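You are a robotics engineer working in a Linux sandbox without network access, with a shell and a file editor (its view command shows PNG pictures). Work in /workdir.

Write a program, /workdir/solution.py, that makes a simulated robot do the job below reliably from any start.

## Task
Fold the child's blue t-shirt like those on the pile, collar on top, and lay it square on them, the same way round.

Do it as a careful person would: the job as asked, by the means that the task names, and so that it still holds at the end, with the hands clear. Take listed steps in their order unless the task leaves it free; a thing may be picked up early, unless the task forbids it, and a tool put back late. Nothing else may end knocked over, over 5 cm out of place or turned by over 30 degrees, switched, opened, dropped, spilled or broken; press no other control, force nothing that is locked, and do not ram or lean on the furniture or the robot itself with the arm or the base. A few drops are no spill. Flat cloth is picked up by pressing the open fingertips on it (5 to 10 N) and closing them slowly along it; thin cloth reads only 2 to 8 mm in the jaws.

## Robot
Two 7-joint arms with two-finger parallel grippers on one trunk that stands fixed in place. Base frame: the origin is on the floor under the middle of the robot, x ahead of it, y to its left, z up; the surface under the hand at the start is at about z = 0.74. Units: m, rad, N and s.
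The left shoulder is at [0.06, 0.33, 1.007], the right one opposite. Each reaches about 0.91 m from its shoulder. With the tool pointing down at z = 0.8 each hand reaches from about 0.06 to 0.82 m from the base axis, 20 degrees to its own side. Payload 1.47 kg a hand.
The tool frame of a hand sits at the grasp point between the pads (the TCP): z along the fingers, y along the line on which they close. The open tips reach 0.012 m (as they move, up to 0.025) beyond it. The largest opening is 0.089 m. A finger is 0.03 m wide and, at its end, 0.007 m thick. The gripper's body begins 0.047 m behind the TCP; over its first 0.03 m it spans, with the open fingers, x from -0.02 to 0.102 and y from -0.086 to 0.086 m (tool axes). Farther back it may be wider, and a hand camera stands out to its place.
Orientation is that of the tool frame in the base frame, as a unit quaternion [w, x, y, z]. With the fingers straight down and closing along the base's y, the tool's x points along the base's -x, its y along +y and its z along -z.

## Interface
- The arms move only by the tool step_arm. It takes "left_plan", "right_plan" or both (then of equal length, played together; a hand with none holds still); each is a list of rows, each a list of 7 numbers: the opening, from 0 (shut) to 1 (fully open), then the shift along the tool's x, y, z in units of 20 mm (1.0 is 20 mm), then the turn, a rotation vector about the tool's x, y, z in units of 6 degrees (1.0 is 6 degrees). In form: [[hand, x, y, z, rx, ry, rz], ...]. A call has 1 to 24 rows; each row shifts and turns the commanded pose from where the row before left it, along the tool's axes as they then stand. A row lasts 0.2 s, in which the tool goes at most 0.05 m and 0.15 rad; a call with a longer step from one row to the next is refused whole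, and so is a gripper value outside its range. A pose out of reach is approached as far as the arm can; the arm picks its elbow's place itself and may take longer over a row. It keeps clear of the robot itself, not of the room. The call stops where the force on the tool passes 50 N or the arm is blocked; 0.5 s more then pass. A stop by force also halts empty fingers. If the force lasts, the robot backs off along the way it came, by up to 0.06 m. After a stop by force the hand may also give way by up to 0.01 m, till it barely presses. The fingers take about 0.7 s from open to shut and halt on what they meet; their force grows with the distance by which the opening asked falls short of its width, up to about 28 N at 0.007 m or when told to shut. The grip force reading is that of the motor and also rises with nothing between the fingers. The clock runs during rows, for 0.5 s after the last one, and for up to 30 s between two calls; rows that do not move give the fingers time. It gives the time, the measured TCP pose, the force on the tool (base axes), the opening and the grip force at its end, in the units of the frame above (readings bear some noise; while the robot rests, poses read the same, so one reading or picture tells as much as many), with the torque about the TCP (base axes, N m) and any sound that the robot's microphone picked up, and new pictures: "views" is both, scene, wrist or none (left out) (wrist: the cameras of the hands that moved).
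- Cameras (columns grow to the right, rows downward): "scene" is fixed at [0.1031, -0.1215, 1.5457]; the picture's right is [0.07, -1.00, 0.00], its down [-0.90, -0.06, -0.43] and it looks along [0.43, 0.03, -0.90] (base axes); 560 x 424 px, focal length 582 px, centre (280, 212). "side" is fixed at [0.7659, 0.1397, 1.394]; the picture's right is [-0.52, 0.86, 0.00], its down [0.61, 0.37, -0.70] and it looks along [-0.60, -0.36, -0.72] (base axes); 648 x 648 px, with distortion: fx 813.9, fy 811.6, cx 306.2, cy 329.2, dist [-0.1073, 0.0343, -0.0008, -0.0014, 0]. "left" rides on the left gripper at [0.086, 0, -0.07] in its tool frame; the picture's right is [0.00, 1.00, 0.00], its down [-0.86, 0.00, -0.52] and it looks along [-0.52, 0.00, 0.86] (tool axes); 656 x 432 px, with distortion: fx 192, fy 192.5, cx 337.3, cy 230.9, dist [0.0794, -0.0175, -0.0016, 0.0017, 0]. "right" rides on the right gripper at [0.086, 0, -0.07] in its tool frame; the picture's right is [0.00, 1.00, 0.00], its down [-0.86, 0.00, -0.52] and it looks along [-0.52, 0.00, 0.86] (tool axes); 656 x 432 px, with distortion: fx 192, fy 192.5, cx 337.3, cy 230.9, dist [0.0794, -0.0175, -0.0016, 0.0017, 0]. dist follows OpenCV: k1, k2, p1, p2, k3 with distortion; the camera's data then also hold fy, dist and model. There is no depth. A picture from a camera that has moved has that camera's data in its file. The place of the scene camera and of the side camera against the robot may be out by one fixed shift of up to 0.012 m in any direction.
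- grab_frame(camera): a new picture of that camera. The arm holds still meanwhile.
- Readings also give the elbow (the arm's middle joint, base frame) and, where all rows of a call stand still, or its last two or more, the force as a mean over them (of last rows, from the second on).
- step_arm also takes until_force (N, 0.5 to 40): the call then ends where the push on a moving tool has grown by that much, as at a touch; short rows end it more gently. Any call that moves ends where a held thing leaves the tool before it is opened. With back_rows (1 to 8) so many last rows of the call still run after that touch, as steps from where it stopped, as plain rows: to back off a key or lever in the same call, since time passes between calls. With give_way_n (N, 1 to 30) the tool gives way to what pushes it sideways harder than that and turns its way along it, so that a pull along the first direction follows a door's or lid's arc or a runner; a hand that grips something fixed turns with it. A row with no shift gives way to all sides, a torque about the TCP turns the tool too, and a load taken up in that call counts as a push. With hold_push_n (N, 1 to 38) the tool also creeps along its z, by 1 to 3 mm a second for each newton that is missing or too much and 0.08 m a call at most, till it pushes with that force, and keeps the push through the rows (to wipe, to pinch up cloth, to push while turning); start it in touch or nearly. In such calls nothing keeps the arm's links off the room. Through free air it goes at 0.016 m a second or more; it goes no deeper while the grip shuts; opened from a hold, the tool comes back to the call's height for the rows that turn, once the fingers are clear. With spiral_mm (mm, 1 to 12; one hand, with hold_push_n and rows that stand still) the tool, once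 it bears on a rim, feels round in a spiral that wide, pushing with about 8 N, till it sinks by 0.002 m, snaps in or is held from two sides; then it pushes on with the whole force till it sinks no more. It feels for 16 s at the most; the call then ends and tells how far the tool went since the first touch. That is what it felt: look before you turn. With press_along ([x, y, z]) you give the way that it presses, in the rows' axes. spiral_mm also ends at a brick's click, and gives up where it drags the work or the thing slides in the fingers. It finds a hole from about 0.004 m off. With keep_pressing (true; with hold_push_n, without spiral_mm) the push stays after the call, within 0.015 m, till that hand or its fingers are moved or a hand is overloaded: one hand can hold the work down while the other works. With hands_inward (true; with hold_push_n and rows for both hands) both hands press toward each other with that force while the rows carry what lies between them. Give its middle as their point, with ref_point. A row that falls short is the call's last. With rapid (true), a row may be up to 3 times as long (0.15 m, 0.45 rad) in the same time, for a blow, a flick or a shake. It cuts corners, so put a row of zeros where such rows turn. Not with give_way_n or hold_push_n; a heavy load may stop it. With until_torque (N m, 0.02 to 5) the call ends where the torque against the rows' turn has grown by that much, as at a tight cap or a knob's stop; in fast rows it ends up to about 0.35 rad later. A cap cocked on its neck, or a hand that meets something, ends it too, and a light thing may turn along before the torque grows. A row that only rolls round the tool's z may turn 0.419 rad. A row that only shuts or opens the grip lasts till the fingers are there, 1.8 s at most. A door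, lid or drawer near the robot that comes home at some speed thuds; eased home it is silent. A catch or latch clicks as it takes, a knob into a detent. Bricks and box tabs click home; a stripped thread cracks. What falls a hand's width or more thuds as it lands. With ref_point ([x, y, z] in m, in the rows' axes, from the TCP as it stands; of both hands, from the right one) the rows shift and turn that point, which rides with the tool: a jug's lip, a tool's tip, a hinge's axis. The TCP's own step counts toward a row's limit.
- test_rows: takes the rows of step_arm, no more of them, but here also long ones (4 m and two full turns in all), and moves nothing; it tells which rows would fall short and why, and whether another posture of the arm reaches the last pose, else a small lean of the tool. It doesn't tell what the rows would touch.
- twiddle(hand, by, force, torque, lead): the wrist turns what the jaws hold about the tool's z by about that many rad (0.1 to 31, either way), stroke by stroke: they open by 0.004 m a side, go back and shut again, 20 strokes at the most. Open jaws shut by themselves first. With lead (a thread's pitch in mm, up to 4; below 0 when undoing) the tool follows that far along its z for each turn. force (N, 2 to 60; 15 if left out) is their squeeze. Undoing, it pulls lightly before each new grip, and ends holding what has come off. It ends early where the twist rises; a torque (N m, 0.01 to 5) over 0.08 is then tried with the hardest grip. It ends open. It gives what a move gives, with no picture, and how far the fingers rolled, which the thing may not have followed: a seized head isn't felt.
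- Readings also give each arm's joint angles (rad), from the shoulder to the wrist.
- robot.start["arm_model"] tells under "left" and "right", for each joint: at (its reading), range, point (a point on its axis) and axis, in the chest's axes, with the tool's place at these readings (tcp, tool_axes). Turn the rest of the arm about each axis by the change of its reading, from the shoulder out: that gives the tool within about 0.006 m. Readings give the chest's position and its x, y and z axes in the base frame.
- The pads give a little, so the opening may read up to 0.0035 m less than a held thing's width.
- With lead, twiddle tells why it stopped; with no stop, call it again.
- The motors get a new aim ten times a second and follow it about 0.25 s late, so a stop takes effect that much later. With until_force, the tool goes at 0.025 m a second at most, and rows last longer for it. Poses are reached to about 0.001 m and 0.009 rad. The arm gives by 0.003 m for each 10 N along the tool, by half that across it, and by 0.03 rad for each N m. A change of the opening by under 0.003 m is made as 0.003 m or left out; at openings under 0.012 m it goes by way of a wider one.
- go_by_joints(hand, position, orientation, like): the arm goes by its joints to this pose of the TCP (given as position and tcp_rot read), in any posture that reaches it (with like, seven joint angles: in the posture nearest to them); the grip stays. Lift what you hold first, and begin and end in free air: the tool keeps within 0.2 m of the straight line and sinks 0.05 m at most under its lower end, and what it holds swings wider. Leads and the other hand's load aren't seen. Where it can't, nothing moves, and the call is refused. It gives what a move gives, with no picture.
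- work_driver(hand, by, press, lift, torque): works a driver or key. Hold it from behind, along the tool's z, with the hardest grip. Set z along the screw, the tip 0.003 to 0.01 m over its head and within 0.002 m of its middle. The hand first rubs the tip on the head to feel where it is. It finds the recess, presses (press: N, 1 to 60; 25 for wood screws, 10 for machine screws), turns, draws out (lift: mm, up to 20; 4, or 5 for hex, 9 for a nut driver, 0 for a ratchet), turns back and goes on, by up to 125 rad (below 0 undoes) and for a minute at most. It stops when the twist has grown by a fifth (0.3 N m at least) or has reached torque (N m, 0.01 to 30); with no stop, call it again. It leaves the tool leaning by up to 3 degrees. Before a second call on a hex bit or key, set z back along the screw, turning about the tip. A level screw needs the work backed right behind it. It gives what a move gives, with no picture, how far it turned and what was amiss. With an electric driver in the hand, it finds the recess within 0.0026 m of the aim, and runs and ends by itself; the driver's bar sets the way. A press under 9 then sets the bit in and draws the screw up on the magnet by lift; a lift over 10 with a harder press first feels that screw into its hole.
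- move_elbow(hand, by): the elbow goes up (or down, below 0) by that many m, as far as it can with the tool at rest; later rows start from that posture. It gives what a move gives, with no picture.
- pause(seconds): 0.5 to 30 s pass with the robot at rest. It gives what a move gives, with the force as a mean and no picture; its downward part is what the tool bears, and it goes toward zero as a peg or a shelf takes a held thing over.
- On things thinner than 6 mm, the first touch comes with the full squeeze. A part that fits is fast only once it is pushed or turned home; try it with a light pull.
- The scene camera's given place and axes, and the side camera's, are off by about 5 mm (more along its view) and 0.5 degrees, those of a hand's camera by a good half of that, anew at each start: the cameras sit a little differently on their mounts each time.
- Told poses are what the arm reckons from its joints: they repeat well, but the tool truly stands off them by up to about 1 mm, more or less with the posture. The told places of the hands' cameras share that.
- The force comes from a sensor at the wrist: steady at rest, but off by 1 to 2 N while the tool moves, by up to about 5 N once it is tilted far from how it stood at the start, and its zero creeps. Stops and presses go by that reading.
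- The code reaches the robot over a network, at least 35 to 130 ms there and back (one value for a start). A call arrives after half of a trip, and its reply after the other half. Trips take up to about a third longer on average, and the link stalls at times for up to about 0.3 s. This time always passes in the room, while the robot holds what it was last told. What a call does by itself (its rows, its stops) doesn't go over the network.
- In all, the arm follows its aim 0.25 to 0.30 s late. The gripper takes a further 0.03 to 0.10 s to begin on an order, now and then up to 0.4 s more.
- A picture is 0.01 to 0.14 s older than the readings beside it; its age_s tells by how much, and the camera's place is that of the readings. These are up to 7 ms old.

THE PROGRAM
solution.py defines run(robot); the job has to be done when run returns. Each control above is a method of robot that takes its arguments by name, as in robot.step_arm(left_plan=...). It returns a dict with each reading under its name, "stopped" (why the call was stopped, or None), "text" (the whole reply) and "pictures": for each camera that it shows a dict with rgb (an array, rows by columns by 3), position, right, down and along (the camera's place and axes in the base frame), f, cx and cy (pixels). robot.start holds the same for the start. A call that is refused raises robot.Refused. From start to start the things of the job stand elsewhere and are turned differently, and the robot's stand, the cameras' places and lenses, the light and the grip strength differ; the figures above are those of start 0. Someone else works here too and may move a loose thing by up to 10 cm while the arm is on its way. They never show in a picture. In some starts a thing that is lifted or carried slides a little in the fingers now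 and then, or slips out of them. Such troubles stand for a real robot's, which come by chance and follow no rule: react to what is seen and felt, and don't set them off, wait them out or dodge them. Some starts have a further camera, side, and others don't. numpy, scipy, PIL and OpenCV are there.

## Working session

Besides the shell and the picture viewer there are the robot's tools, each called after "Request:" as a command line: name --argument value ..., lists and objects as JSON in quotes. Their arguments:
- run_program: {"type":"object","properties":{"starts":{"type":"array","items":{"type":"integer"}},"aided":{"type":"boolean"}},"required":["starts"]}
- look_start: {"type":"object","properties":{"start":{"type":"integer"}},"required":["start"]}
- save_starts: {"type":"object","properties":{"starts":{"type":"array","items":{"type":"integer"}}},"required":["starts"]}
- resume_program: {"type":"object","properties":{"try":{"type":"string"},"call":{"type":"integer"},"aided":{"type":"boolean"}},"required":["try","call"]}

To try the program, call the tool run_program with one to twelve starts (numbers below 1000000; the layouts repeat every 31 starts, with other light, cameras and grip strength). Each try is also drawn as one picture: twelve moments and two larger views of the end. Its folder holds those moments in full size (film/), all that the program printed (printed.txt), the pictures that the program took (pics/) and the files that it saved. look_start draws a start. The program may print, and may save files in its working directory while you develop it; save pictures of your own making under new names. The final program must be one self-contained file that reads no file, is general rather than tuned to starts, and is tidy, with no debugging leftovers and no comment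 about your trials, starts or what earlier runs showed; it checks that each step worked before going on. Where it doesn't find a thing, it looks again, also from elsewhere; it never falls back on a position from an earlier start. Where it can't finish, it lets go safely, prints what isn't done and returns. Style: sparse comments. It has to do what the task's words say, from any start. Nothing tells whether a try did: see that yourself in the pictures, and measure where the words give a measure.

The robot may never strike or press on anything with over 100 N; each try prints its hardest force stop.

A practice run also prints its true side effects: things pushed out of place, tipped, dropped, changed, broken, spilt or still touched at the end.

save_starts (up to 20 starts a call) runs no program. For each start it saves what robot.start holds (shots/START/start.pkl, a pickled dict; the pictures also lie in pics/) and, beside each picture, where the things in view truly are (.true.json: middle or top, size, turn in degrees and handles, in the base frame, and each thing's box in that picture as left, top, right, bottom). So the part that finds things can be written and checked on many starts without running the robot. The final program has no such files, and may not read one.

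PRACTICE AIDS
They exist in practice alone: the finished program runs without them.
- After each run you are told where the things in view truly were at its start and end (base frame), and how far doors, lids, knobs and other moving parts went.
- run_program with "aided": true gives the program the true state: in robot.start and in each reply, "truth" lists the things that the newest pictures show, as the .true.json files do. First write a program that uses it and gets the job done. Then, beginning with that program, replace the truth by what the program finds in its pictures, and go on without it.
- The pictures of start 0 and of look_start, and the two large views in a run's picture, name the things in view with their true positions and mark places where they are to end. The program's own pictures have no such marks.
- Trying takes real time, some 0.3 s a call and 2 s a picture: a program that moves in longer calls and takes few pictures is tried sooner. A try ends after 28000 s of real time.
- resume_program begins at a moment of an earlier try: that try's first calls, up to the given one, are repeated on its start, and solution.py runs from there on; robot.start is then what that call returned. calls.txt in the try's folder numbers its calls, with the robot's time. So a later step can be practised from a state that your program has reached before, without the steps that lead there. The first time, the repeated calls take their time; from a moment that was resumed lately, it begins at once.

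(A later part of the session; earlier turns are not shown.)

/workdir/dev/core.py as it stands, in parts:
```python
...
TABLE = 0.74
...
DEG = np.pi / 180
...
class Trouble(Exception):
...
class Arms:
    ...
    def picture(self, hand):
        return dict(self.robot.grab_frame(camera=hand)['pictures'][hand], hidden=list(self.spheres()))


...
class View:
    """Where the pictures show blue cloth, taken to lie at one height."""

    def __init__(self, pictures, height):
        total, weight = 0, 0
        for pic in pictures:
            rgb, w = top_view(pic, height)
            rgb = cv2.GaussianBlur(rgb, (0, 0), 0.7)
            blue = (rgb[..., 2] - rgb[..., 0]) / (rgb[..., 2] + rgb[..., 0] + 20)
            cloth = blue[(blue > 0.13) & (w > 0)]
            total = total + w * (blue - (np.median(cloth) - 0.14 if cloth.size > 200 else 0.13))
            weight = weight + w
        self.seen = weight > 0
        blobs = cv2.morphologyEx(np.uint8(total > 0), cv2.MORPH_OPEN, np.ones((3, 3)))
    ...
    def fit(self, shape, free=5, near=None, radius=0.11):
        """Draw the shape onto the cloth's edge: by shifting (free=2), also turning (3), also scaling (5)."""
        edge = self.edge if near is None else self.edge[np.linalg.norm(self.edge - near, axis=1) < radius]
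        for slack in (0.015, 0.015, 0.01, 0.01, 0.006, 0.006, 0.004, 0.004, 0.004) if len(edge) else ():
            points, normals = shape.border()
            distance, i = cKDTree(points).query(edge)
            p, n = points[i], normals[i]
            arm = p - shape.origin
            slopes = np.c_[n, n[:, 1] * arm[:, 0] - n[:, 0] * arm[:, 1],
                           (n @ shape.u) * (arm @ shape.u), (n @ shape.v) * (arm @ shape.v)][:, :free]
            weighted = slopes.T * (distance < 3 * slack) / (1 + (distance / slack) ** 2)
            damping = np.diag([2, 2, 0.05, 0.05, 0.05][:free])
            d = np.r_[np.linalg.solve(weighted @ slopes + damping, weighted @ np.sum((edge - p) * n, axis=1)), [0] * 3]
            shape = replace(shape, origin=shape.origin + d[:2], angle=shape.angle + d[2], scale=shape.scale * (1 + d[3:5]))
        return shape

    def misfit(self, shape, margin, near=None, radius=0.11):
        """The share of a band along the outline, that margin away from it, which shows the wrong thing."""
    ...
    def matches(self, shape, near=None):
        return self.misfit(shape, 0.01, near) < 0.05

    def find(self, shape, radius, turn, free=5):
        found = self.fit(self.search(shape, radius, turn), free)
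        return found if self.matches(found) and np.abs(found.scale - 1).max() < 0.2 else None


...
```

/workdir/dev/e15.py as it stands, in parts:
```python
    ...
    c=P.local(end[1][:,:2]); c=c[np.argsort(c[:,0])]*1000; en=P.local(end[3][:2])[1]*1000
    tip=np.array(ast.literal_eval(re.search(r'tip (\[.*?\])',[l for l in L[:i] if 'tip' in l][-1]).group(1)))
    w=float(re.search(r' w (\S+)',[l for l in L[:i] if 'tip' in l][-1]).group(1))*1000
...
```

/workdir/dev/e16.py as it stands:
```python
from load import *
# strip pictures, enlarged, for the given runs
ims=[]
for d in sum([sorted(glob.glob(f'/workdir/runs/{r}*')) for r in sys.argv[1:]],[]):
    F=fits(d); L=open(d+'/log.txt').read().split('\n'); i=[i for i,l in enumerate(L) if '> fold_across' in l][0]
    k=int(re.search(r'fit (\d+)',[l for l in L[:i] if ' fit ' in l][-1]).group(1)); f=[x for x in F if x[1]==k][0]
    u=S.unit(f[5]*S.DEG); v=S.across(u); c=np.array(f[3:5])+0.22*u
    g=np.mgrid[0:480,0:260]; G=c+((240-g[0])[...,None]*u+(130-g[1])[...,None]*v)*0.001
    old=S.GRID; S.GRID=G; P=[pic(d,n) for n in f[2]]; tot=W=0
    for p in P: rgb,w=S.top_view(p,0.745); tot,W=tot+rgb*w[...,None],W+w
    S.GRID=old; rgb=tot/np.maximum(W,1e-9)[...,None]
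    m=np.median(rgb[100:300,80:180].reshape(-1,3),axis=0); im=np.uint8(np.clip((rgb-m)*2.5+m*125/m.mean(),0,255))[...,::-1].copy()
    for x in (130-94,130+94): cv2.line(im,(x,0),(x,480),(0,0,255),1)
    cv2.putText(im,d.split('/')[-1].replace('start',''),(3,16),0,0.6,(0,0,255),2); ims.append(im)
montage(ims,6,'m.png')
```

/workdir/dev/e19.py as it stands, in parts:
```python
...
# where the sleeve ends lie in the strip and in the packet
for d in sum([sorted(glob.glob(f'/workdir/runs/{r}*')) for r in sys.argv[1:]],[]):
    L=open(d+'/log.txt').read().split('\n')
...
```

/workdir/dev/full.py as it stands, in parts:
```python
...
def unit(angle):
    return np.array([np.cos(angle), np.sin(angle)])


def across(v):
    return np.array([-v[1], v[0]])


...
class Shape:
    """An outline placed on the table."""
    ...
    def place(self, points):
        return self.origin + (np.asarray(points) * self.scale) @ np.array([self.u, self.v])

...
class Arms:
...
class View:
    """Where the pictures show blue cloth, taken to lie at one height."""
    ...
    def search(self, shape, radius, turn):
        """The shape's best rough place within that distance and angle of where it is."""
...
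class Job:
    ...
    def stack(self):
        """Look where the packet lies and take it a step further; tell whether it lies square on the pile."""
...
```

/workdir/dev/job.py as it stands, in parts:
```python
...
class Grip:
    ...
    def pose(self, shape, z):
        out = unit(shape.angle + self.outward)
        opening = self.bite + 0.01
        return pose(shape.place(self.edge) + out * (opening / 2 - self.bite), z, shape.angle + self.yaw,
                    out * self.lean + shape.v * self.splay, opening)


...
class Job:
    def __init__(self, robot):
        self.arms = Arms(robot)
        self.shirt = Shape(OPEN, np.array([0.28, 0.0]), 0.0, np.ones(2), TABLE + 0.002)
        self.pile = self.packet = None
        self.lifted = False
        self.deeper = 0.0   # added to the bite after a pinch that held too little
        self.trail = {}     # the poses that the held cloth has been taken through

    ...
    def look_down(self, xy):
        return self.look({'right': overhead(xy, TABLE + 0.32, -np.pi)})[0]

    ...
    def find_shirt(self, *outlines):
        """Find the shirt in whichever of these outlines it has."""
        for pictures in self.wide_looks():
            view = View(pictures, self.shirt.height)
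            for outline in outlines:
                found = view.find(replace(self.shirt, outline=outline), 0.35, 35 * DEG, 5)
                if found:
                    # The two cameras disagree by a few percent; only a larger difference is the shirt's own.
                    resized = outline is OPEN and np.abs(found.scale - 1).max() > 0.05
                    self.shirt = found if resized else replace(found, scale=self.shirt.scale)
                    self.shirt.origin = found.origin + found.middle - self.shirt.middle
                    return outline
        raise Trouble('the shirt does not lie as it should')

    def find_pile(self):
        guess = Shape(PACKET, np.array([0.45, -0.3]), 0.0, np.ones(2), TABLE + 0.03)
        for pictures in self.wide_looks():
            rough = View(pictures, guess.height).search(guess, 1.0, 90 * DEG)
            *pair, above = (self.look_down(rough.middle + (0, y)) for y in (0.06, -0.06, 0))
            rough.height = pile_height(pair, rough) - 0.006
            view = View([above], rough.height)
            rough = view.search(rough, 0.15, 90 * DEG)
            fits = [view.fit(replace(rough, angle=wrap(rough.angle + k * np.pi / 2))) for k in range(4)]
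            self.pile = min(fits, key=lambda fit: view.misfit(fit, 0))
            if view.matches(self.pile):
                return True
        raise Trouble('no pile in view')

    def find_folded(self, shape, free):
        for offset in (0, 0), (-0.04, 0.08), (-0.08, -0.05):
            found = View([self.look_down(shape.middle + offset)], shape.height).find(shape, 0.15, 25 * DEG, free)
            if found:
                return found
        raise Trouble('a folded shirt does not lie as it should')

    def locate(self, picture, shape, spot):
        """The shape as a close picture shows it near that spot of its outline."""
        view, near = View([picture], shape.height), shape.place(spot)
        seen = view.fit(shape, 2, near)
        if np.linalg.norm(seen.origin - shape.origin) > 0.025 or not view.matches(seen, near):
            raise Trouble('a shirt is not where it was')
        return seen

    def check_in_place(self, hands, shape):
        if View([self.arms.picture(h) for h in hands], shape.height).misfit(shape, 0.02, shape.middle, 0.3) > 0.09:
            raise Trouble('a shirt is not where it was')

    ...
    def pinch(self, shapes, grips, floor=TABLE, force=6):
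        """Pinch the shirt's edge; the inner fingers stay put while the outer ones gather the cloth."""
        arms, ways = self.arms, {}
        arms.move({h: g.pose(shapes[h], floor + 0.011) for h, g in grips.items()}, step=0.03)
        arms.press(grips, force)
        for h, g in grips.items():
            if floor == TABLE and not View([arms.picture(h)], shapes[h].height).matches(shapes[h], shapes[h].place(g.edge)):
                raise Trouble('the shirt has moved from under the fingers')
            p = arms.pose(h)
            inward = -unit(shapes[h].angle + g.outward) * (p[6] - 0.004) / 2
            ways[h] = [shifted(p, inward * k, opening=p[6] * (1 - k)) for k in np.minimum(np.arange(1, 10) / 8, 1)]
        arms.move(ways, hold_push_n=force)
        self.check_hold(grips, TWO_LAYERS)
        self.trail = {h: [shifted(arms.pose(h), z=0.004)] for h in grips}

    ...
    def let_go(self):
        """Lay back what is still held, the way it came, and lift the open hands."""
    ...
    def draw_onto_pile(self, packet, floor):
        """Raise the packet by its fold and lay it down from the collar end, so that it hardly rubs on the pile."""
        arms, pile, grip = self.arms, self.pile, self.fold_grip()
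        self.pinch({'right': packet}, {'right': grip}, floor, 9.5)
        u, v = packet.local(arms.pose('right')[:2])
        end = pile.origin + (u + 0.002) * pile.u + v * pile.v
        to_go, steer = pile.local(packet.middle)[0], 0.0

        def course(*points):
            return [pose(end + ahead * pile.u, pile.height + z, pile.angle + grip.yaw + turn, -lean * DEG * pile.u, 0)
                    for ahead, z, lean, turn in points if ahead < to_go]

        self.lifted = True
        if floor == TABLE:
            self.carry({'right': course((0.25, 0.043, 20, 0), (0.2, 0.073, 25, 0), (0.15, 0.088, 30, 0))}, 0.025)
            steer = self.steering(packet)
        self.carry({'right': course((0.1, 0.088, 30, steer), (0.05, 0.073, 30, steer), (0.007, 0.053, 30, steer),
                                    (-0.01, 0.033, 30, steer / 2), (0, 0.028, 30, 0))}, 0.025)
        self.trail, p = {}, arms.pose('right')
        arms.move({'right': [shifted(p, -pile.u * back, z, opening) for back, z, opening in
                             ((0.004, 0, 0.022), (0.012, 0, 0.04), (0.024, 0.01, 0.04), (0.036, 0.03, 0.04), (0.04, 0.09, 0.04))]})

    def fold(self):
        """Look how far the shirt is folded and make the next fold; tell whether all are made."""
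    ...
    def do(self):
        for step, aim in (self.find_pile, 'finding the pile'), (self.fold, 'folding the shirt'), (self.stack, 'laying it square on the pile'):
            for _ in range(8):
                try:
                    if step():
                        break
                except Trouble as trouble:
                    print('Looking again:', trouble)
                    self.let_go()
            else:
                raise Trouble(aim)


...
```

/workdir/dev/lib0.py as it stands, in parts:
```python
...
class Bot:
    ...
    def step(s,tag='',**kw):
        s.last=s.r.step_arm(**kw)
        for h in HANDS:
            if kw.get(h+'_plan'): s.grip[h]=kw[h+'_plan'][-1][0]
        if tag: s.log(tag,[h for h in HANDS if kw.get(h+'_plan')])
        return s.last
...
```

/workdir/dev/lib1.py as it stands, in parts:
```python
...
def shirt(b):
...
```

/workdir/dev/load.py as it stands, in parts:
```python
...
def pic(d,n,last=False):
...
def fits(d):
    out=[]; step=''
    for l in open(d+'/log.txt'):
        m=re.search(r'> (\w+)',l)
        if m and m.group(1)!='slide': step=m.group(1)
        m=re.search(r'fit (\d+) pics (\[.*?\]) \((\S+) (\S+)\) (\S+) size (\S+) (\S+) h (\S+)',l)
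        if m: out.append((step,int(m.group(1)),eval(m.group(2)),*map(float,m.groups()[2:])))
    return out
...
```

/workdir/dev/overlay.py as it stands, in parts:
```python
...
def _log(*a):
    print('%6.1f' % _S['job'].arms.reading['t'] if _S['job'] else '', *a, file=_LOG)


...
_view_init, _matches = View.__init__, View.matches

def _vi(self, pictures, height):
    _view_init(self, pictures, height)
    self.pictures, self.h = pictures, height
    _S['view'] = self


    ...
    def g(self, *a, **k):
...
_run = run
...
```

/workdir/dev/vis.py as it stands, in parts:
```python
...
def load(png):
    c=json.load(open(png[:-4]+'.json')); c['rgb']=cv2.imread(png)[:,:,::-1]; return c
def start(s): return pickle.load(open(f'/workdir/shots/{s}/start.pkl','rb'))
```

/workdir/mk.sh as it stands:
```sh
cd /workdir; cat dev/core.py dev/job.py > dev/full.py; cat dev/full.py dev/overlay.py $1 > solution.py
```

```bash
cd /workdir/dev; python - <<'E'
from load import *
import json
d='/workdir/runs/066_start108'
p=pic(d,35); print(p['position'],p['along'])
a=p['rgb'][...,::-1]
b=cv2.resize(cv2.imread(d+'/fit026.png'),(432,432))
sh=S.Shape(S.PACKET,np.array([0.735,-0.386]),-9.5*S.DEG,np.array([0.224/0.22,0.186/0.18]),0.755)
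v=S.View([p],0.755)
im=np.zeros(v.cloth.shape+(3,),np.uint8); im[...,0]=v.cloth*255; im[...,1]=v.seen*100
px=lambda q:np.int32(np.round((q-S.ORIGIN)/S.CELL))[...,::-1]
cv2.polylines(im,[px(sh.place(sh.outline))],True,(0,0,255),1)
c=px(sh.place((-0.11,0))); im=cv2.resize(im[c[1]-75:c[1]+75,c[0]-75:c[0]+75][::-1,::-1],(432,432),interpolation=0)
cv2.imwrite('/workdir/out/a.png',np.hstack([a,b,im]))
# hover fits on the packet over many runs
for d in sorted(glob.glob('/workdir/runs/05[267]_*')+glob.glob('/workdir/runs/066_*')):
    L=open(d+'/log.txt').read().split('\n')
    ii=[i for i,l in enumerate(L) if '> set_behind' in l and ' fit ' in L[i+1]]
    if not ii: continue
    i=ii[0]; pk=[l for l in L[:i] if 'packet (' in l][-1]
    f=lambda l:np.array([float(x) for x in re.search(r'\((\S+) (\S+)\)',l).groups()])
    print(d[-12:],f(pk),np.round(1000*(f(L[i+1])-f(pk))),L[i+1].split('mis')[1])
E
```

```text
[ 0.6068 -0.4504  0.9237] [ 0.2281  0.4834 -0.8452]
052_start100 [ 0.639 -0.513] [ 1. -3.]  [0.127, 0.023, 0.0] 
052_start101 [ 0.659 -0.369] [-7.  0.]  [0.124, 0.05, 0.011] 
052_start102 [ 0.745 -0.398] [-4. -3.]  [0.059, 0.0, 0.0] 
052_start103 [ 0.706 -0.529] [ 3. -3.]  [0.073, 0.0, 0.0] 
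052_start104 [ 0.654 -0.313] [-4. -2.]  [0.055, 0.0, 0.0] 
052_start105 [ 0.725 -0.347] [-2.  0.]  [0.111, 0.02, 0.0] 
052_start106 [ 0.79  -0.364] [-4.  4.]  [0.106, 0.011, 0.0] 
052_start107 [ 0.682 -0.476] [ 1. -4.]  [0.051, 0.001, 0.0] 
052_start108 [ 0.74  -0.387] [ 0. -6.]  [0.14, 0.049, 0.016] 
052_start109 [ 0.712 -0.353] [2. 0.]  [0.113, 0.027, 0.0] 
052_start110 [ 0.686 -0.389] [-5.  3.]  [0.083, 0.01, 0.001] 
052_start111 [ 0.621 -0.415] [-6. -3.]  [0.054, 0.007, 0.0] 
056_start100 [ 0.632 -0.514] [ 2. -1.]  [0.114, 0.044, 0.014] 
056_start101 [ 0.657 -0.372] [-7.  2.]  [0.048, 0.0, 0.0] 
056_start108 [ 0.736 -0.385] [ 2. -7.]  [0.141, 0.083, 0.04] 
056_start111 [ 0.623 -0.413] [-5. -3.]  [0.052, 0.001, 0.0] 
/056_start62 [ 0.625 -0.517] [ 3. -5.]  [0.138, 0.057, 0.011] 
/056_start77 [ 0.716 -0.383] [0. 0.]  [0.078, 0.0, 0.0] 
/056_start78 [ 0.721 -0.36 ] [-1.  2.]  [0.078, 0.0, 0.0] 
/056_start79 [ 0.704 -0.377] [-2. -2.]  [0.096, 0.022, 0.0] 
/056_start80 [ 0.626 -0.4  ] [-1. -2.]  [0.12, 0.02, 0.0] 
/056_start81 [ 0.686 -0.487] [-1. -1.]  [0.108, 0.003, 0.0] 
/056_start82 [ 0.711 -0.347] [-3.  0.]  [0.04, 0.0, 0.0] 
057_start100 [ 0.635 -0.512] [ 2. -2.]  [0.091, 0.006, 0.0] 
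057_start108 [ 0.735 -0.388] [ 3. -5.]  [0.117, 0.061, 0.022] 
/057_start68 [ 0.7   -0.362] [-1. -6.]  [0.071, 0.0, 0.0] 
/057_start84 [ 0.712 -0.238] [-2. -3.]  [0.067, 0.0, 0.0] 
/057_start85 [ 0.641 -0.293] [-1. -2.]  [0.087, 0.004, 0.0] 
/057_start86 [ 0.66  -0.309] [-4. -3.]  [0.111, 0.053, 0.022] 
/057_start88 [ 0.651 -0.231] [ 0. -2.]  [0.109, 0.024, 0.0] 
/057_start89 [ 0.721 -0.347] [2. 1.]  [0.101, 0.016, 0.0] 
/057_start90 [ 0.665 -0.385] [-1.  1.]  [0.095, 0.002, 0.0] 
/057_start91 [ 0.718 -0.341] [1. 0.]  [0.055, 0.001, 0.0] 
/057_start92 [ 0.706 -0.526] [ 1. -2.]  [0.096, 0.003, 0.0] 
/057_start93 [ 0.628 -0.511] [ 3. -7.]  [0.072, 0.0, 0.0] 
066_start108 [ 0.735 -0.386] [ 1. -9.]  [0.14, 0.089, 0.056] NO MATCH
066_start112 [ 0.687 -0.48 ] [-3. -2.]  [0.046, 0.0, 0.0] 
066_start113 [ 0.717 -0.344] [ 1. -1.]  [0.097, 0.017, 0.0] 
066_start114 [ 0.646 -0.26 ] [ 2. -1.]  [0.05, 0.0, 0.0] 
066_start115 [ 0.699 -0.247] [-4.  1.]  [0.108, 0.026, 0.001] 
066_start116 [ 0.648 -0.293] [-5.  1.]  [0.071, 0.0, 0.0] 
066_start117 [ 0.649 -0.296] [-1. -3.]  [0.074, 0.0, 0.0] 
066_start118 [ 0.649 -0.557] [ 2. -1.]  [0.094, 0.015, 0.0] 
066_start119 [ 0.659 -0.241] [-5. -2.]  [0.066, 0.0, 0.0] 
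066_start120 [ 0.726 -0.354] [-4.  0.]  [0.115, 0.024, 0.0] 
066_start121 [ 0.676 -0.384] [-6. -1.]  [0.065, 0.001, 0.0] 
066_start131 [ 0.63  -0.521] [1. 1.]  [0.113, 0.003, 0.0] 
```

View /workdir/out/a.png

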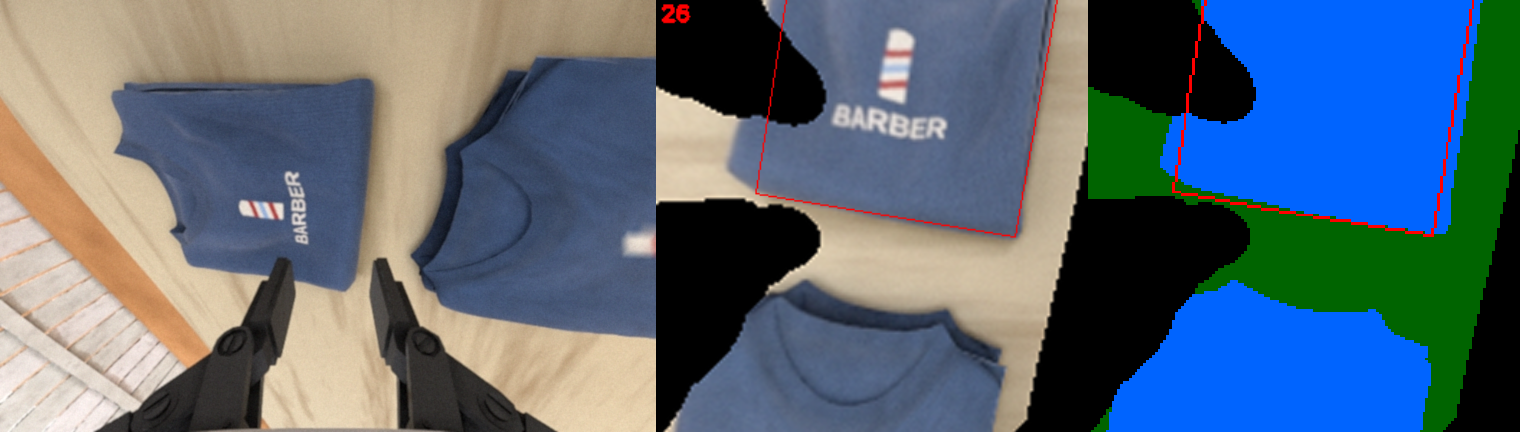

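```bash
cd /workdir/dev; python e16.py 066; cat meas.py; python - <<'E'
import json,glob
f=sorted(glob.glob('/workdir/shots/0/pics/*.true.json')+glob.glob('/workdir/shots/0/*.true.json'))[0]
print(json.dumps(json.load(open(f)))[:1500])
E
```

```text
import sys,glob,re,numpy as np,ast
# meas.py run: truth measures of strip, packet and end state
run=sys.argv[1]
dirs=[f'/workdir/runs/{run}_start{s}' for s in sys.argv[2:]] or sorted(glob.glob(f'/workdir/runs/{run}_*'),key=lambda d:int(d.split('start')[-1]))
def T(l):
    m=re.search(r'own (\[\[.*?\]\]) cor (\[\[.*?\]\]) top (\S+) neck (\[.*?\])',l); return [np.array(ast.literal_eval(x)) for x in m.groups()]
for d in dirs:
    L=open(d+'/log.txt').read().split('\n'); out=d.split('start')[-1].ljust(5); last=None; P=None; st={}; step=''
    for l in L:
        if ' T own' in l: last=T(l)
        m=re.search(r' P \[(.*?)\] (\S+)',l)
        if m: P=np.array([float(x) for x in m.group(1).split(',')])[:2],np.radians(float(m.group(2)))
        for k in ('fold_across','set_behind','draw_onto'):
            if '> '+k in l and k not in st: st[k]=last
    if 'fold_across' in st and st['fold_across']:
        own,cor,top,neck=st['fold_across']; c=cor[np.argsort(cor[:,0])]; h,s=c[:2],c[2:]
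        u=neck[:2]-h.mean(0); u/=np.linalg.norm(u); v=np.array([-u[1],u[0]]); f=lambda p:np.round(np.sort((p-neck[:2])@v)*1000).astype(int).tolist()
        out+=' strip hem %3.0f sh %s own %s top %.0f |'%(np.linalg.norm(h[0]-h[1])*1000,f(s),f(own[:2]),(top-.74)*1000)
    if 'set_behind' in st and st['set_behind']:
        own,cor,top,neck=st['set_behind']; c=cor[np.argsort(cor[:,0])]; f=c[2:]; v=f[0]-f[1]; W=np.linalg.norm(v); v*=np.sign(v[1])/W; u=np.array([v[1],-v[0]])
        out+=' pack W %3.0f L %3.0f over %2.0f neckv %3.0f top %.0f |'%(W*1000,(f.mean(0)-neck[:2])@u*1000,(own[:2].mean(0)-neck[:2])@u*1000,(neck[:2]-f.mean(0))@v*1000,(top-.74)*1000)
    if 'draw_onto' in st and P:
        own,cor,top,neck=last; u=np.array([np.cos(P[1]),np.sin(P[1])]); R=np.array([u,[-u[1],u[0]]]); c=(cor-P[0])@R.T; c=c[np.argsort(c[:,0])]
        c=np.r_[c[:2][np.argsort(c[:2,1])],c[2:][np.argsort(c[2:,1])]]
        out+=' end '+' '.join('%4.0f,%3.0f'%tuple(p*1000) for p in c)+' neck %3.0f,%3.0f top %.0f'%(*((neck[:2]-P[0])@R.T*1000),(top-.782)*1000)
    print(out)
{"time_s": 0.0, "things": [{"name": "small blue t-shirt", "centre": [0.481, -0.068, 0.742], "corners": [[0.235, -0.212, 0.742], [0.572, -0.33, 0.743], [0.619, 0.172, 0.743], [0.266, 0.119, 0.742]], "top_z": 0.748, "own_corners": [[0.235, -0.212, 0.742], [0.266, 0.119, 0.742], [0.619, 0.172, 0.743], [0.572, -0.33, 0.743]], "lies_open": 1.0, "neck": [0.683, -0.087, 0.742], "box": [99, -19, 382, 269]}, {"name": "folded blue t-shirt", "centre": [0.36, -0.483, 0.771], "size": [0.189, 0.229, 0.021], "yaw": -100.0, "tilt": 0, "foot_top_z": [0.761, 0.782], "box": [-33, 21, 48, 181]}, {"name": "folded blue t-shirt", "centre": [0.37, -0.486, 0.75], "size": [0.189, 0.229, 0.021], "yaw": -103.0, "tilt": 0, "foot_top_z": [0.738, 0.762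], "box": [-33, 18, 64, 182]}]}
```

View /workdir/out/m.png

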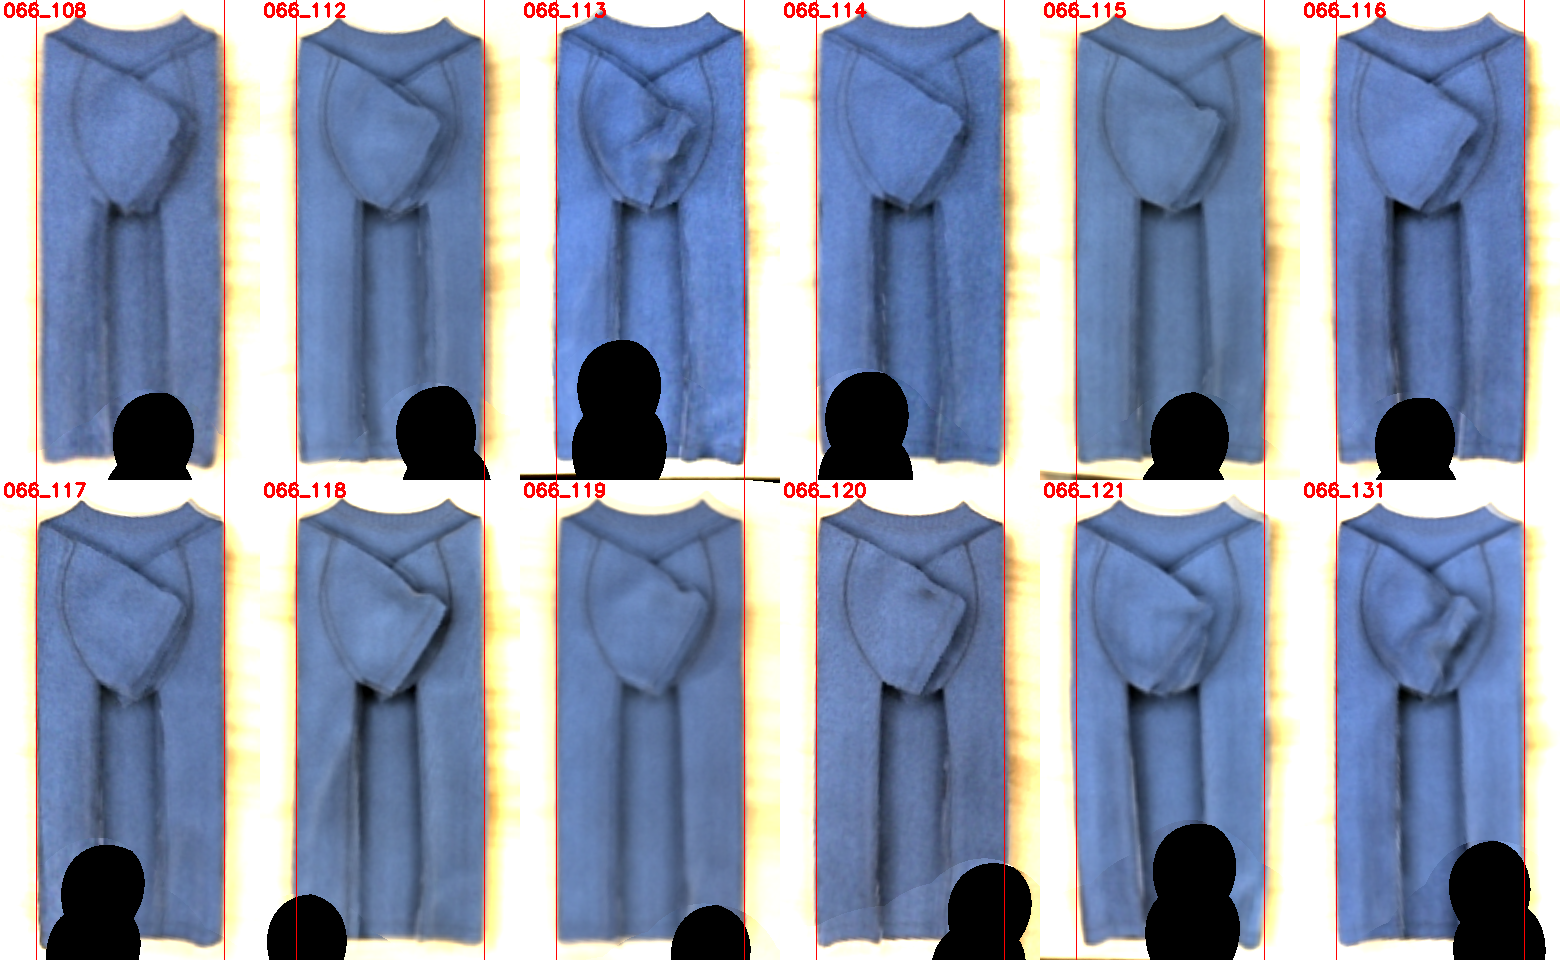

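```bash
cd /workdir/dev; cat > e20.py <<'E'
from load import *
import ast
rows=[]
def T(l):
    m=re.search(r'own (\[\[.*?\]\]) cor (\[\[.*?\]\]) top (\S+) neck (\[.*?\])',l); return [np.array(ast.literal_eval(x)) for x in m.groups()]
f=lambda l:np.array([float(x) for x in re.search(r'\((\S+) (\S+)\) (\S+) size (\S+) (\S+)',l).groups()])
print('run     | overhead-true u v | hover-true u v | pilefit-true u v | tip-truefold u, z, F | w0 w1 w2 | fold u, v; neck u, v; top')
for d in sum([sorted(glob.glob(f'/workdir/runs/{r}*')) for r in sys.argv[1:]],[]):
    L=open(d+'/log.txt').read().split('\n')
    try:
        i=[i for i,l in enumerate(L) if '> draw_onto' in l][0]
        m=re.search(r' P \[(.*?)\] (\S+)',[l for l in L[:i] if ' P [' in l][-1]); P=np.array([float(x) for x in m.group(1).split(',')])[:2]; a=np.radians(float(m.group(2)))
        u=S.unit(a); R=np.array([u,S.across(u)]); loc=lambda p:1000*(np.array(p)[...,:2]-P)@R.T
        own,cor,top,neck=T([l for l in L[:i] if ' T own' in l][-1]); c=loc(cor); fold=c[np.argsort(c[:,0])][:2].mean(0)
        def edge(l):
            x,y,an,le,w=f(l); return loc(np.array([x,y])-le/2*S.unit(an*S.DEG))
        ov=edge([l for l in L[:i] if '  packet (' in l][-1])-fold; hv=edge([l for l in L[:i] if ' fit ' in l][-1])-fold
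        pl=loc(f([l for l in L[:i] if '  pile (' in l][-1]))
        calls=[l for l in L[i:] if ' call ' in l]; ws=[float(re.search(r' w (\S+)',l).group(1))*1000 for l in calls[-3:]]
        tip=eval(re.search(r'tip (\[.*?\])',calls[-3]).group(1)); F=eval(re.search(r'F (\[.*?\])',calls[-3]).group(1))
        own,cor,top2,neck=T([l for l in L if ' T own' in l][-1]); c=loc(cor); e=c[np.argsort(c[:,0])][:2].mean(0)
        r=np.r_[ov,hv,pl,loc(tip)[0]-fold[0],(tip[2]-.74)*1000,F[2],ws,e,loc(neck),(top2-.782)*1000,(top-.74)*1000]
        rows.append((d.split('/')[-1].replace('start',''),r))
    except Exception as e: pass
rows.sort(key=lambda r:r[1][11])
fmt='%4.0f %3.0f |%4.0f %3.0f |%4.0f %3.0f |%4.0f %3.0f %4.1f | %.1f %.1f %.1f | %4.0f %3.0f; %4.0f %3.0f; %3.0f %3.0f'
for n,r in rows: print(n.ljust(8),fmt%tuple(r))
A=np.array([r for n,r in rows]); print('mean    ',fmt%tuple(A.mean(0))); print('sd      ',fmt%tuple(A.std(0)))
E
python e20.py 056 057 066
```

```text
run     | overhead-true u v | hover-true u v | pilefit-true u v | tip-truefold u, z, F | w0 w1 w2 | fold u, v; neck u, v; top
066_121     2  -3 |  -4  -3 |   2   1 |  34   3  7.7 | 4.2 3.4 3.4 |  -97   3;  118   5;  39  32
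066_119     3  -1 |  -2  -3 |   1  -1 |  34   3  8.9 | 7.2 3.6 3.6 |  -99   2;  114  -8;  39  31
056_108     0   8 |   3   2 |   2   3 |  41   4  8.0 | 7.7 4.3 4.3 | -106  12;  101 -11;  41  34
056_79      2   5 |   0   3 |   6   4 |  38   4  9.2 | 8.4 4.8 4.3 | -104  -4;  104   8;  40  33
057_89     -0  -1 |   1   1 |  -2   0 |  38   3  9.3 | 8.1 4.4 4.4 | -102   0;  108  -8;  38  30
056_78      1   0 |   0   3 |   0   0 |  38   2  9.2 | 6.0 4.8 4.8 |  -97  -2;  118  -4;  38  31
057_85      2   2 |   1   1 |  -1   1 |  37   3  8.7 | 6.4 5.5 5.5 |  -97  -2;  118   7;  42  31
066_120    -5  -2 |  -9  -3 |  -1  -1 |  28   2  7.5 | 6.8 5.6 5.6 |  -93   7;  119 -11;  41  31
057_68      8   6 |   6   1 |   5   4 |  44   3  8.0 | 6.5 6.0 6.0 | -102   3;  111  -0;  41  33
056_82      2  -0 |  -1  -0 |  -1   1 |  37   3  8.7 | 7.1 6.1 6.1 |  -96   2;  119  -5;  35  30
056_62     -8   6 |  -4   1 |  -3   5 |  32   4  8.4 | 8.0 6.9 6.4 | -106   6;  101   7;  36  37
056_77     -3  -1 |  -3  -1 |  -4   3 |  35   3  7.5 | 7.3 6.4 6.4 | -104   7;  105  -7;  33  33
057_86     -0  -3 |  -5  -3 |   3  -5 |  32   3  8.4 | 6.8 6.4 6.4 | -103   0;  110 -13;  38  33
057_90     -0   1 |  -1   2 |  -2   0 |  36   3  9.3 | 7.5 6.4 6.4 | -110  -3;  104  -1;  33  30
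066_115    -2  -3 |  -5  -0 |  -1  -1 |  33   3  9.1 | 8.1 6.4 6.4 |  -98  -3;  118  -4;  38  31
056_100     1   5 |   3   5 |  -2   3 |  40   3  8.2 | 7.6 6.8 6.5 | -113   3;   96   2;  36  33
057_88      1   3 |   1   1 |   0   2 |  38   4  9.1 | 7.5 6.7 6.5 | -109   3;  103 -10;  33  30
057_93     -3   5 |   1  -2 |  -2   6 |  40   4  8.7 | 6.7 6.5 6.5 | -107   5;  103  16;  36  30
056_111     3  -3 |  -2  -6 |   3  -0 |  35   3  8.8 | 7.7 6.7 6.7 | -106   3;  105  13;  37  37
056_81     -0   2 |  -1   1 |  -1   1 |  37   3  8.5 | 8.0 6.8 6.8 | -106  -2;  108  -5;  38  31
057_100    -4   3 |  -1   2 |  -2   3 |  37   4  8.7 | 8.5 7.2 6.8 | -112   3;  100  -5;  34  29
057_108    -2   5 |   2   0 |   2   4 |  41   4  8.1 | 7.7 6.8 6.8 | -112   5;  103  -7;  38  32
057_91     -3   3 |  -2   3 |  -2   4 |  36   3  8.0 | 7.6 6.8 6.8 | -104   3;  108   7;  33  31
066_114    -2   2 |  -1   0 |  -0   5 |  38   4  9.1 | 7.9 6.8 6.8 | -107   5;  105  10;  36  31
066_113    -3   2 |  -2   1 |  -1   1 |  35   3  8.4 | 8.9 7.0 7.0 | -112   2;  112  -5;  34  28
056_101     4  -6 |  -3  -3 |   3  -3 |  34   3  8.8 | 8.0 7.6 7.1 | -101  -2;  110  14;  33  35
056_80      1   3 |  -0   1 |   4   3 |  35   3  8.2 | 8.7 7.6 7.1 | -106  -0;  104  10;  39  33
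057_84      3  -2 |  -0  -4 |   5  -1 |  37   2  9.1 | 8.0 7.2 7.2 | -100   2;  114   1;  38  36
066_112    -1   2 |  -4  -1 |  -1   3 |  34   3  8.3 | 8.4 7.2 7.2 | -102   6;  110   2;  38  31
066_116     3  -5 |  -1  -3 |   2  -1 |  37   3  8.3 | 8.0 7.2 7.2 | -107  -0;  115  11;  35  32
066_131    -2  -1 |  -1   1 |  -1   3 |  36   3  9.0 | 8.3 7.6 7.2 | -109  -0;  109   0;  33  30
066_118    -3   5 |  -1   4 |  -5   4 |  37   3  8.3 | 8.1 7.5 7.5 | -108  -1;  110   6;  35  29
057_92      1   3 |   2   1 |   1   4 |  41   4  9.3 | 8.4 7.6 7.6 | -105   7;  108  -8;  37  30
066_117     4   0 |   2  -2 |   2   2 |  38   3  8.2 | 8.4 7.6 7.6 |  -98   5;  112  -2;  35  32
mean       -0   1 |  -1  -0 |   0   2 |  37   3  8.6 | 7.6 6.4 6.3 | -104   2;  109   0;  37  32
sd          3   3 |   3   2 |   3   2 |   3   1  0.5 | 0.9 1.1 1.1 |    5   4;    6   8;   3   2
```

```bash
cd /workdir; ls runs/066_start121/film | tail -4; python - <<'E'
import cv2,numpy as np,glob
ims=[]
for s in (121,119,120,131):
    f=cv2.imread(f'runs/066_start{s}/film.png'); print(f.shape)
    ims.append(f[int(f.shape[0]*0.56):])
w=min(i.shape[1] for i in ims)
cv2.imwrite('out/a.png',np.vstack([i[:,:w] for i in ims[:3]]))
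E
```

```text
08_110s.png
09_132s.png
10_148s.png
11_162s.png
(1000, 1280, 3)
(1000, 1280, 3)
(1000, 1280, 3)
(1000, 1280, 3)
```

View /workdir/out/a.png

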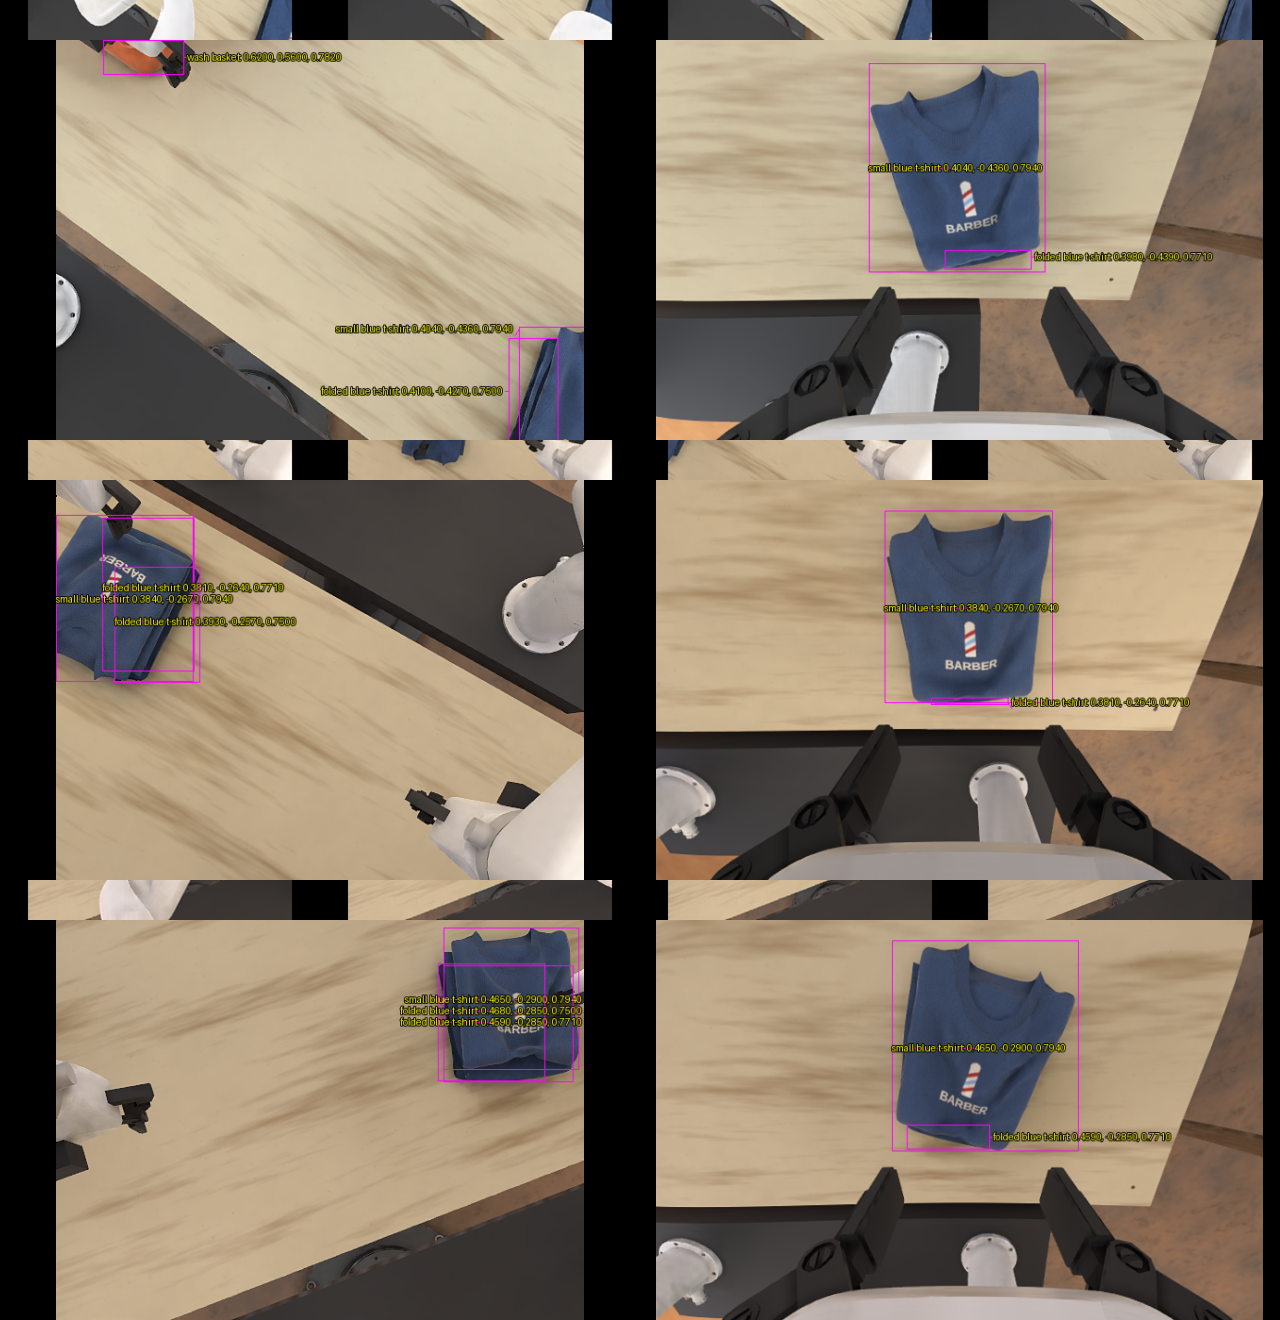

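```bash
cd /workdir; python - <<'E'
s=open('dev/core.py').read()
s=s.replace('''    """Where the pictures show blue cloth, taken to lie at one height."""

    def __init__(self, pictures, height):
        total, weight = 0, 0
''','''    """Where the pictures show blue cloth, taken to lie at one height. A match may be out by the slack more than usual."""

    def __init__(self, pictures, height, slack=0.0):
        self.slack, total, weight = slack, 0, 0
''')
s=s.replace('''        return self.misfit(shape, 0.01, near) < 0.05
''','''        # A close picture is slanted, so that the edges of a thick thing show out of place.
        slant = 0 if near is None else 0.5 * (shape.height - TABLE)
        return self.misfit(shape, 0.01 + slant + self.slack, near) < 0.05
''')
s=s.replace("""        for slack in (0.015, 0.015, 0.01, 0.01, 0.006, 0.006, 0.004, 0.004, 0.004) if len(edge) else ():""","""        for spread in (0.015, 0.015, 0.01, 0.01, 0.006, 0.006, 0.004, 0.004, 0.004) if len(edge) else ():""")
s=s.replace("(distance < 3 * slack) / (1 + (distance / slack) ** 2)","(distance < 3 * spread) / (1 + (distance / spread) ** 2)")
open('dev/core.py','w').write(s)
s=open('dev/job.py').read()
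s=s.replace("""        self.trail = {}     # the poses""","""        self.slack = 0.0    # added to what a match allows, after each trouble in a row
        self.trail = {}     # the poses""")
s=s.replace("view = View(pictures, self.shirt.height)","view = View(pictures, self.shirt.height, self.slack)")
s=s.replace("view = View([above], rough.height)","view = View([above], rough.height, self.slack)")
s=s.replace("""            found = View([self.look_down(shape.middle + offset)], shape.height).find(shape, 0.15, 25 * DEG, free)
""","""            view = View([self.look_down(shape.middle + offset)], shape.height, self.slack)
            found = view.find(shape, 0.15, 25 * DEG, free)
""")
s=s.replace("View([picture], shape.height), shape.place(spot)","View([picture], shape.height, self.slack), shape.place(spot)")
s=s.replace("""        if View([self.arms.picture(h) for h in hands], shape.height).misfit(shape, 0.02, shape.middle, 0.3) > 0.09:
""","""        view = View([self.arms.picture(h) for h in hands], shape.height)
        if view.misfit(shape, 0.02 + self.slack, shape.middle, 0.3) > 0.09:
""")
s=s.replace("""            if floor == TABLE and not View([arms.picture(h)], shapes[h].height).matches(shapes[h], shapes[h].place(g.edge)):
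                raise Trouble('the shirt has moved from under the fingers')
            p = arms.pose(h)
            inward = -unit(shapes[h].angle + g.outward) * (p[6] - 0.004) / 2
""","""            shape, p = shapes[h], arms.pose(h)
            if floor == TABLE and not View([arms.picture(h)], shape.height, self.slack).matches(shape, shape.place(g.edge)):
                raise Trouble('the shirt has moved from under the fingers')
            inward = -unit(shape.angle + g.outward) * (p[6] - 0.004) / 2
""")
s=s.replace("(u + 0.002) * pile.u","(u - 0.002) * pile.u")
s=s.replace("""                try:
                    if step():
                        break
                except Trouble as trouble:
                    print('Looking again:', trouble)
                    self.let_go()
""","""                try:
                    done, self.slack = step(), 0.0
                    if done:
                        break
                except Trouble as trouble:
                    print('Looking again:', trouble)
                    self.slack = min(self.slack + 0.003, 0.012)
                    self.let_go()
""")
open('dev/job.py','w').write(s)
s=open('dev/overlay.py').read()
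s=s.replace("""def _vi(self, pictures, height):
    _view_init(self, pictures, height)""","""def _vi(self, pictures, height, *a):
    _view_init(self, pictures, height, *a)""")
open('dev/overlay.py','w').write(s)
E
python - <<'E'
import json
L=json.load(open('/workdir/dev/layouts.json')); print(type(L), L[0] if isinstance(L,list) else list(L.items())[0])
E
```

```text
<class 'dict'> ('0', {'hem': [0.2505, -0.0465], 'a': -0.09336934284650059, 'pc': [0.36, -0.483], 'pa': -0.17453292519943295})
```

```bash
cd /workdir; python - <<'E'
import json
L=json.load(open('/workdir/dev/layouts.json'))
open('dev/t3.py','w').write('HEMS = %r\n'%[L[str(i)]['hem'] for i in range(31)]+'''
# step, which carry of the job's step (counted over the whole run), hand, row
MODES = [('fold_side', 2, 'right', 4), ('fold_side', 4, 'right', 4), ('fold_across', 2, 'left', 4), ('fold_across', 3, 'right', 3),
         ('draw_onto_pile', 1, 'right', 6), ('draw_onto_pile', 2, 'right', 4),
         ('fold_side', 1, 'right', 1), ('fold_side', 4, 'left', 7), ('fold_across', 1, 'left', 1), ('fold_across', 3, 'left', 7),
         ('draw_onto_pile', 1, 'right', 2), ('draw_onto_pile', 2, 'right', 7)]

def trial(robot):
    import inspect
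    t = [t for t in robot.start['truth'] if 'neck' in t][0]
    n = np.linalg.norm(np.array(HEMS) - np.mean(t['own_corners'][:2], axis=0)[:2], axis=1).argmin()
    name, which, hand, row = MODES[n % len(MODES)]
    print('inject', n, name, which, hand, row)
    st = {'n': 0, 'armed': False}
    carry, play = Job.carry, Arms.play

    def c(self, *a, **k):
        if inspect.stack()[1].function == name:
            st['n'] += 1
            st['armed'] = st['n'] == which
        return carry(self, *a, **k)

    def p(self, plans, **o):
        if st['armed']:
            st['armed'] = False
            r = min(row, len(plans[hand]) - 1)
            _log('INJECT', len(plans[hand]), r)
            play(self, {h: rows[:r] for h, rows in plans.items()})
            play(self, {hand: [[0.15] + [0] * 6] * 2})
            rest = {h: [list(x) for x in rows[r:]] for h, rows in plans.items()}
            for x in rest[hand]: x[0] = 0.15
            try: play(self, rest)
            except Trouble as e: _log('stop in inject', e); play(self, {hand: [[0] * 7] * 2}); raise
            return play(self, {hand: [[0] * 7] * 2})
        return play(self, plans, **o)
    Job.carry, Arms.play = c, p
    _run(robot)
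''')
E
sh mk.sh dev/t3.py; timeout 500 python dev/mock.py dev/full.py 0 1 2>&1 | tail -3
```

```text
  File "/workdir/dev/full.py", line 436, in find_pile
    view = View([above], rough.height, self.slack)
TypeError: FakeView.__init__() takes 3 positional arguments but 4 were given
```

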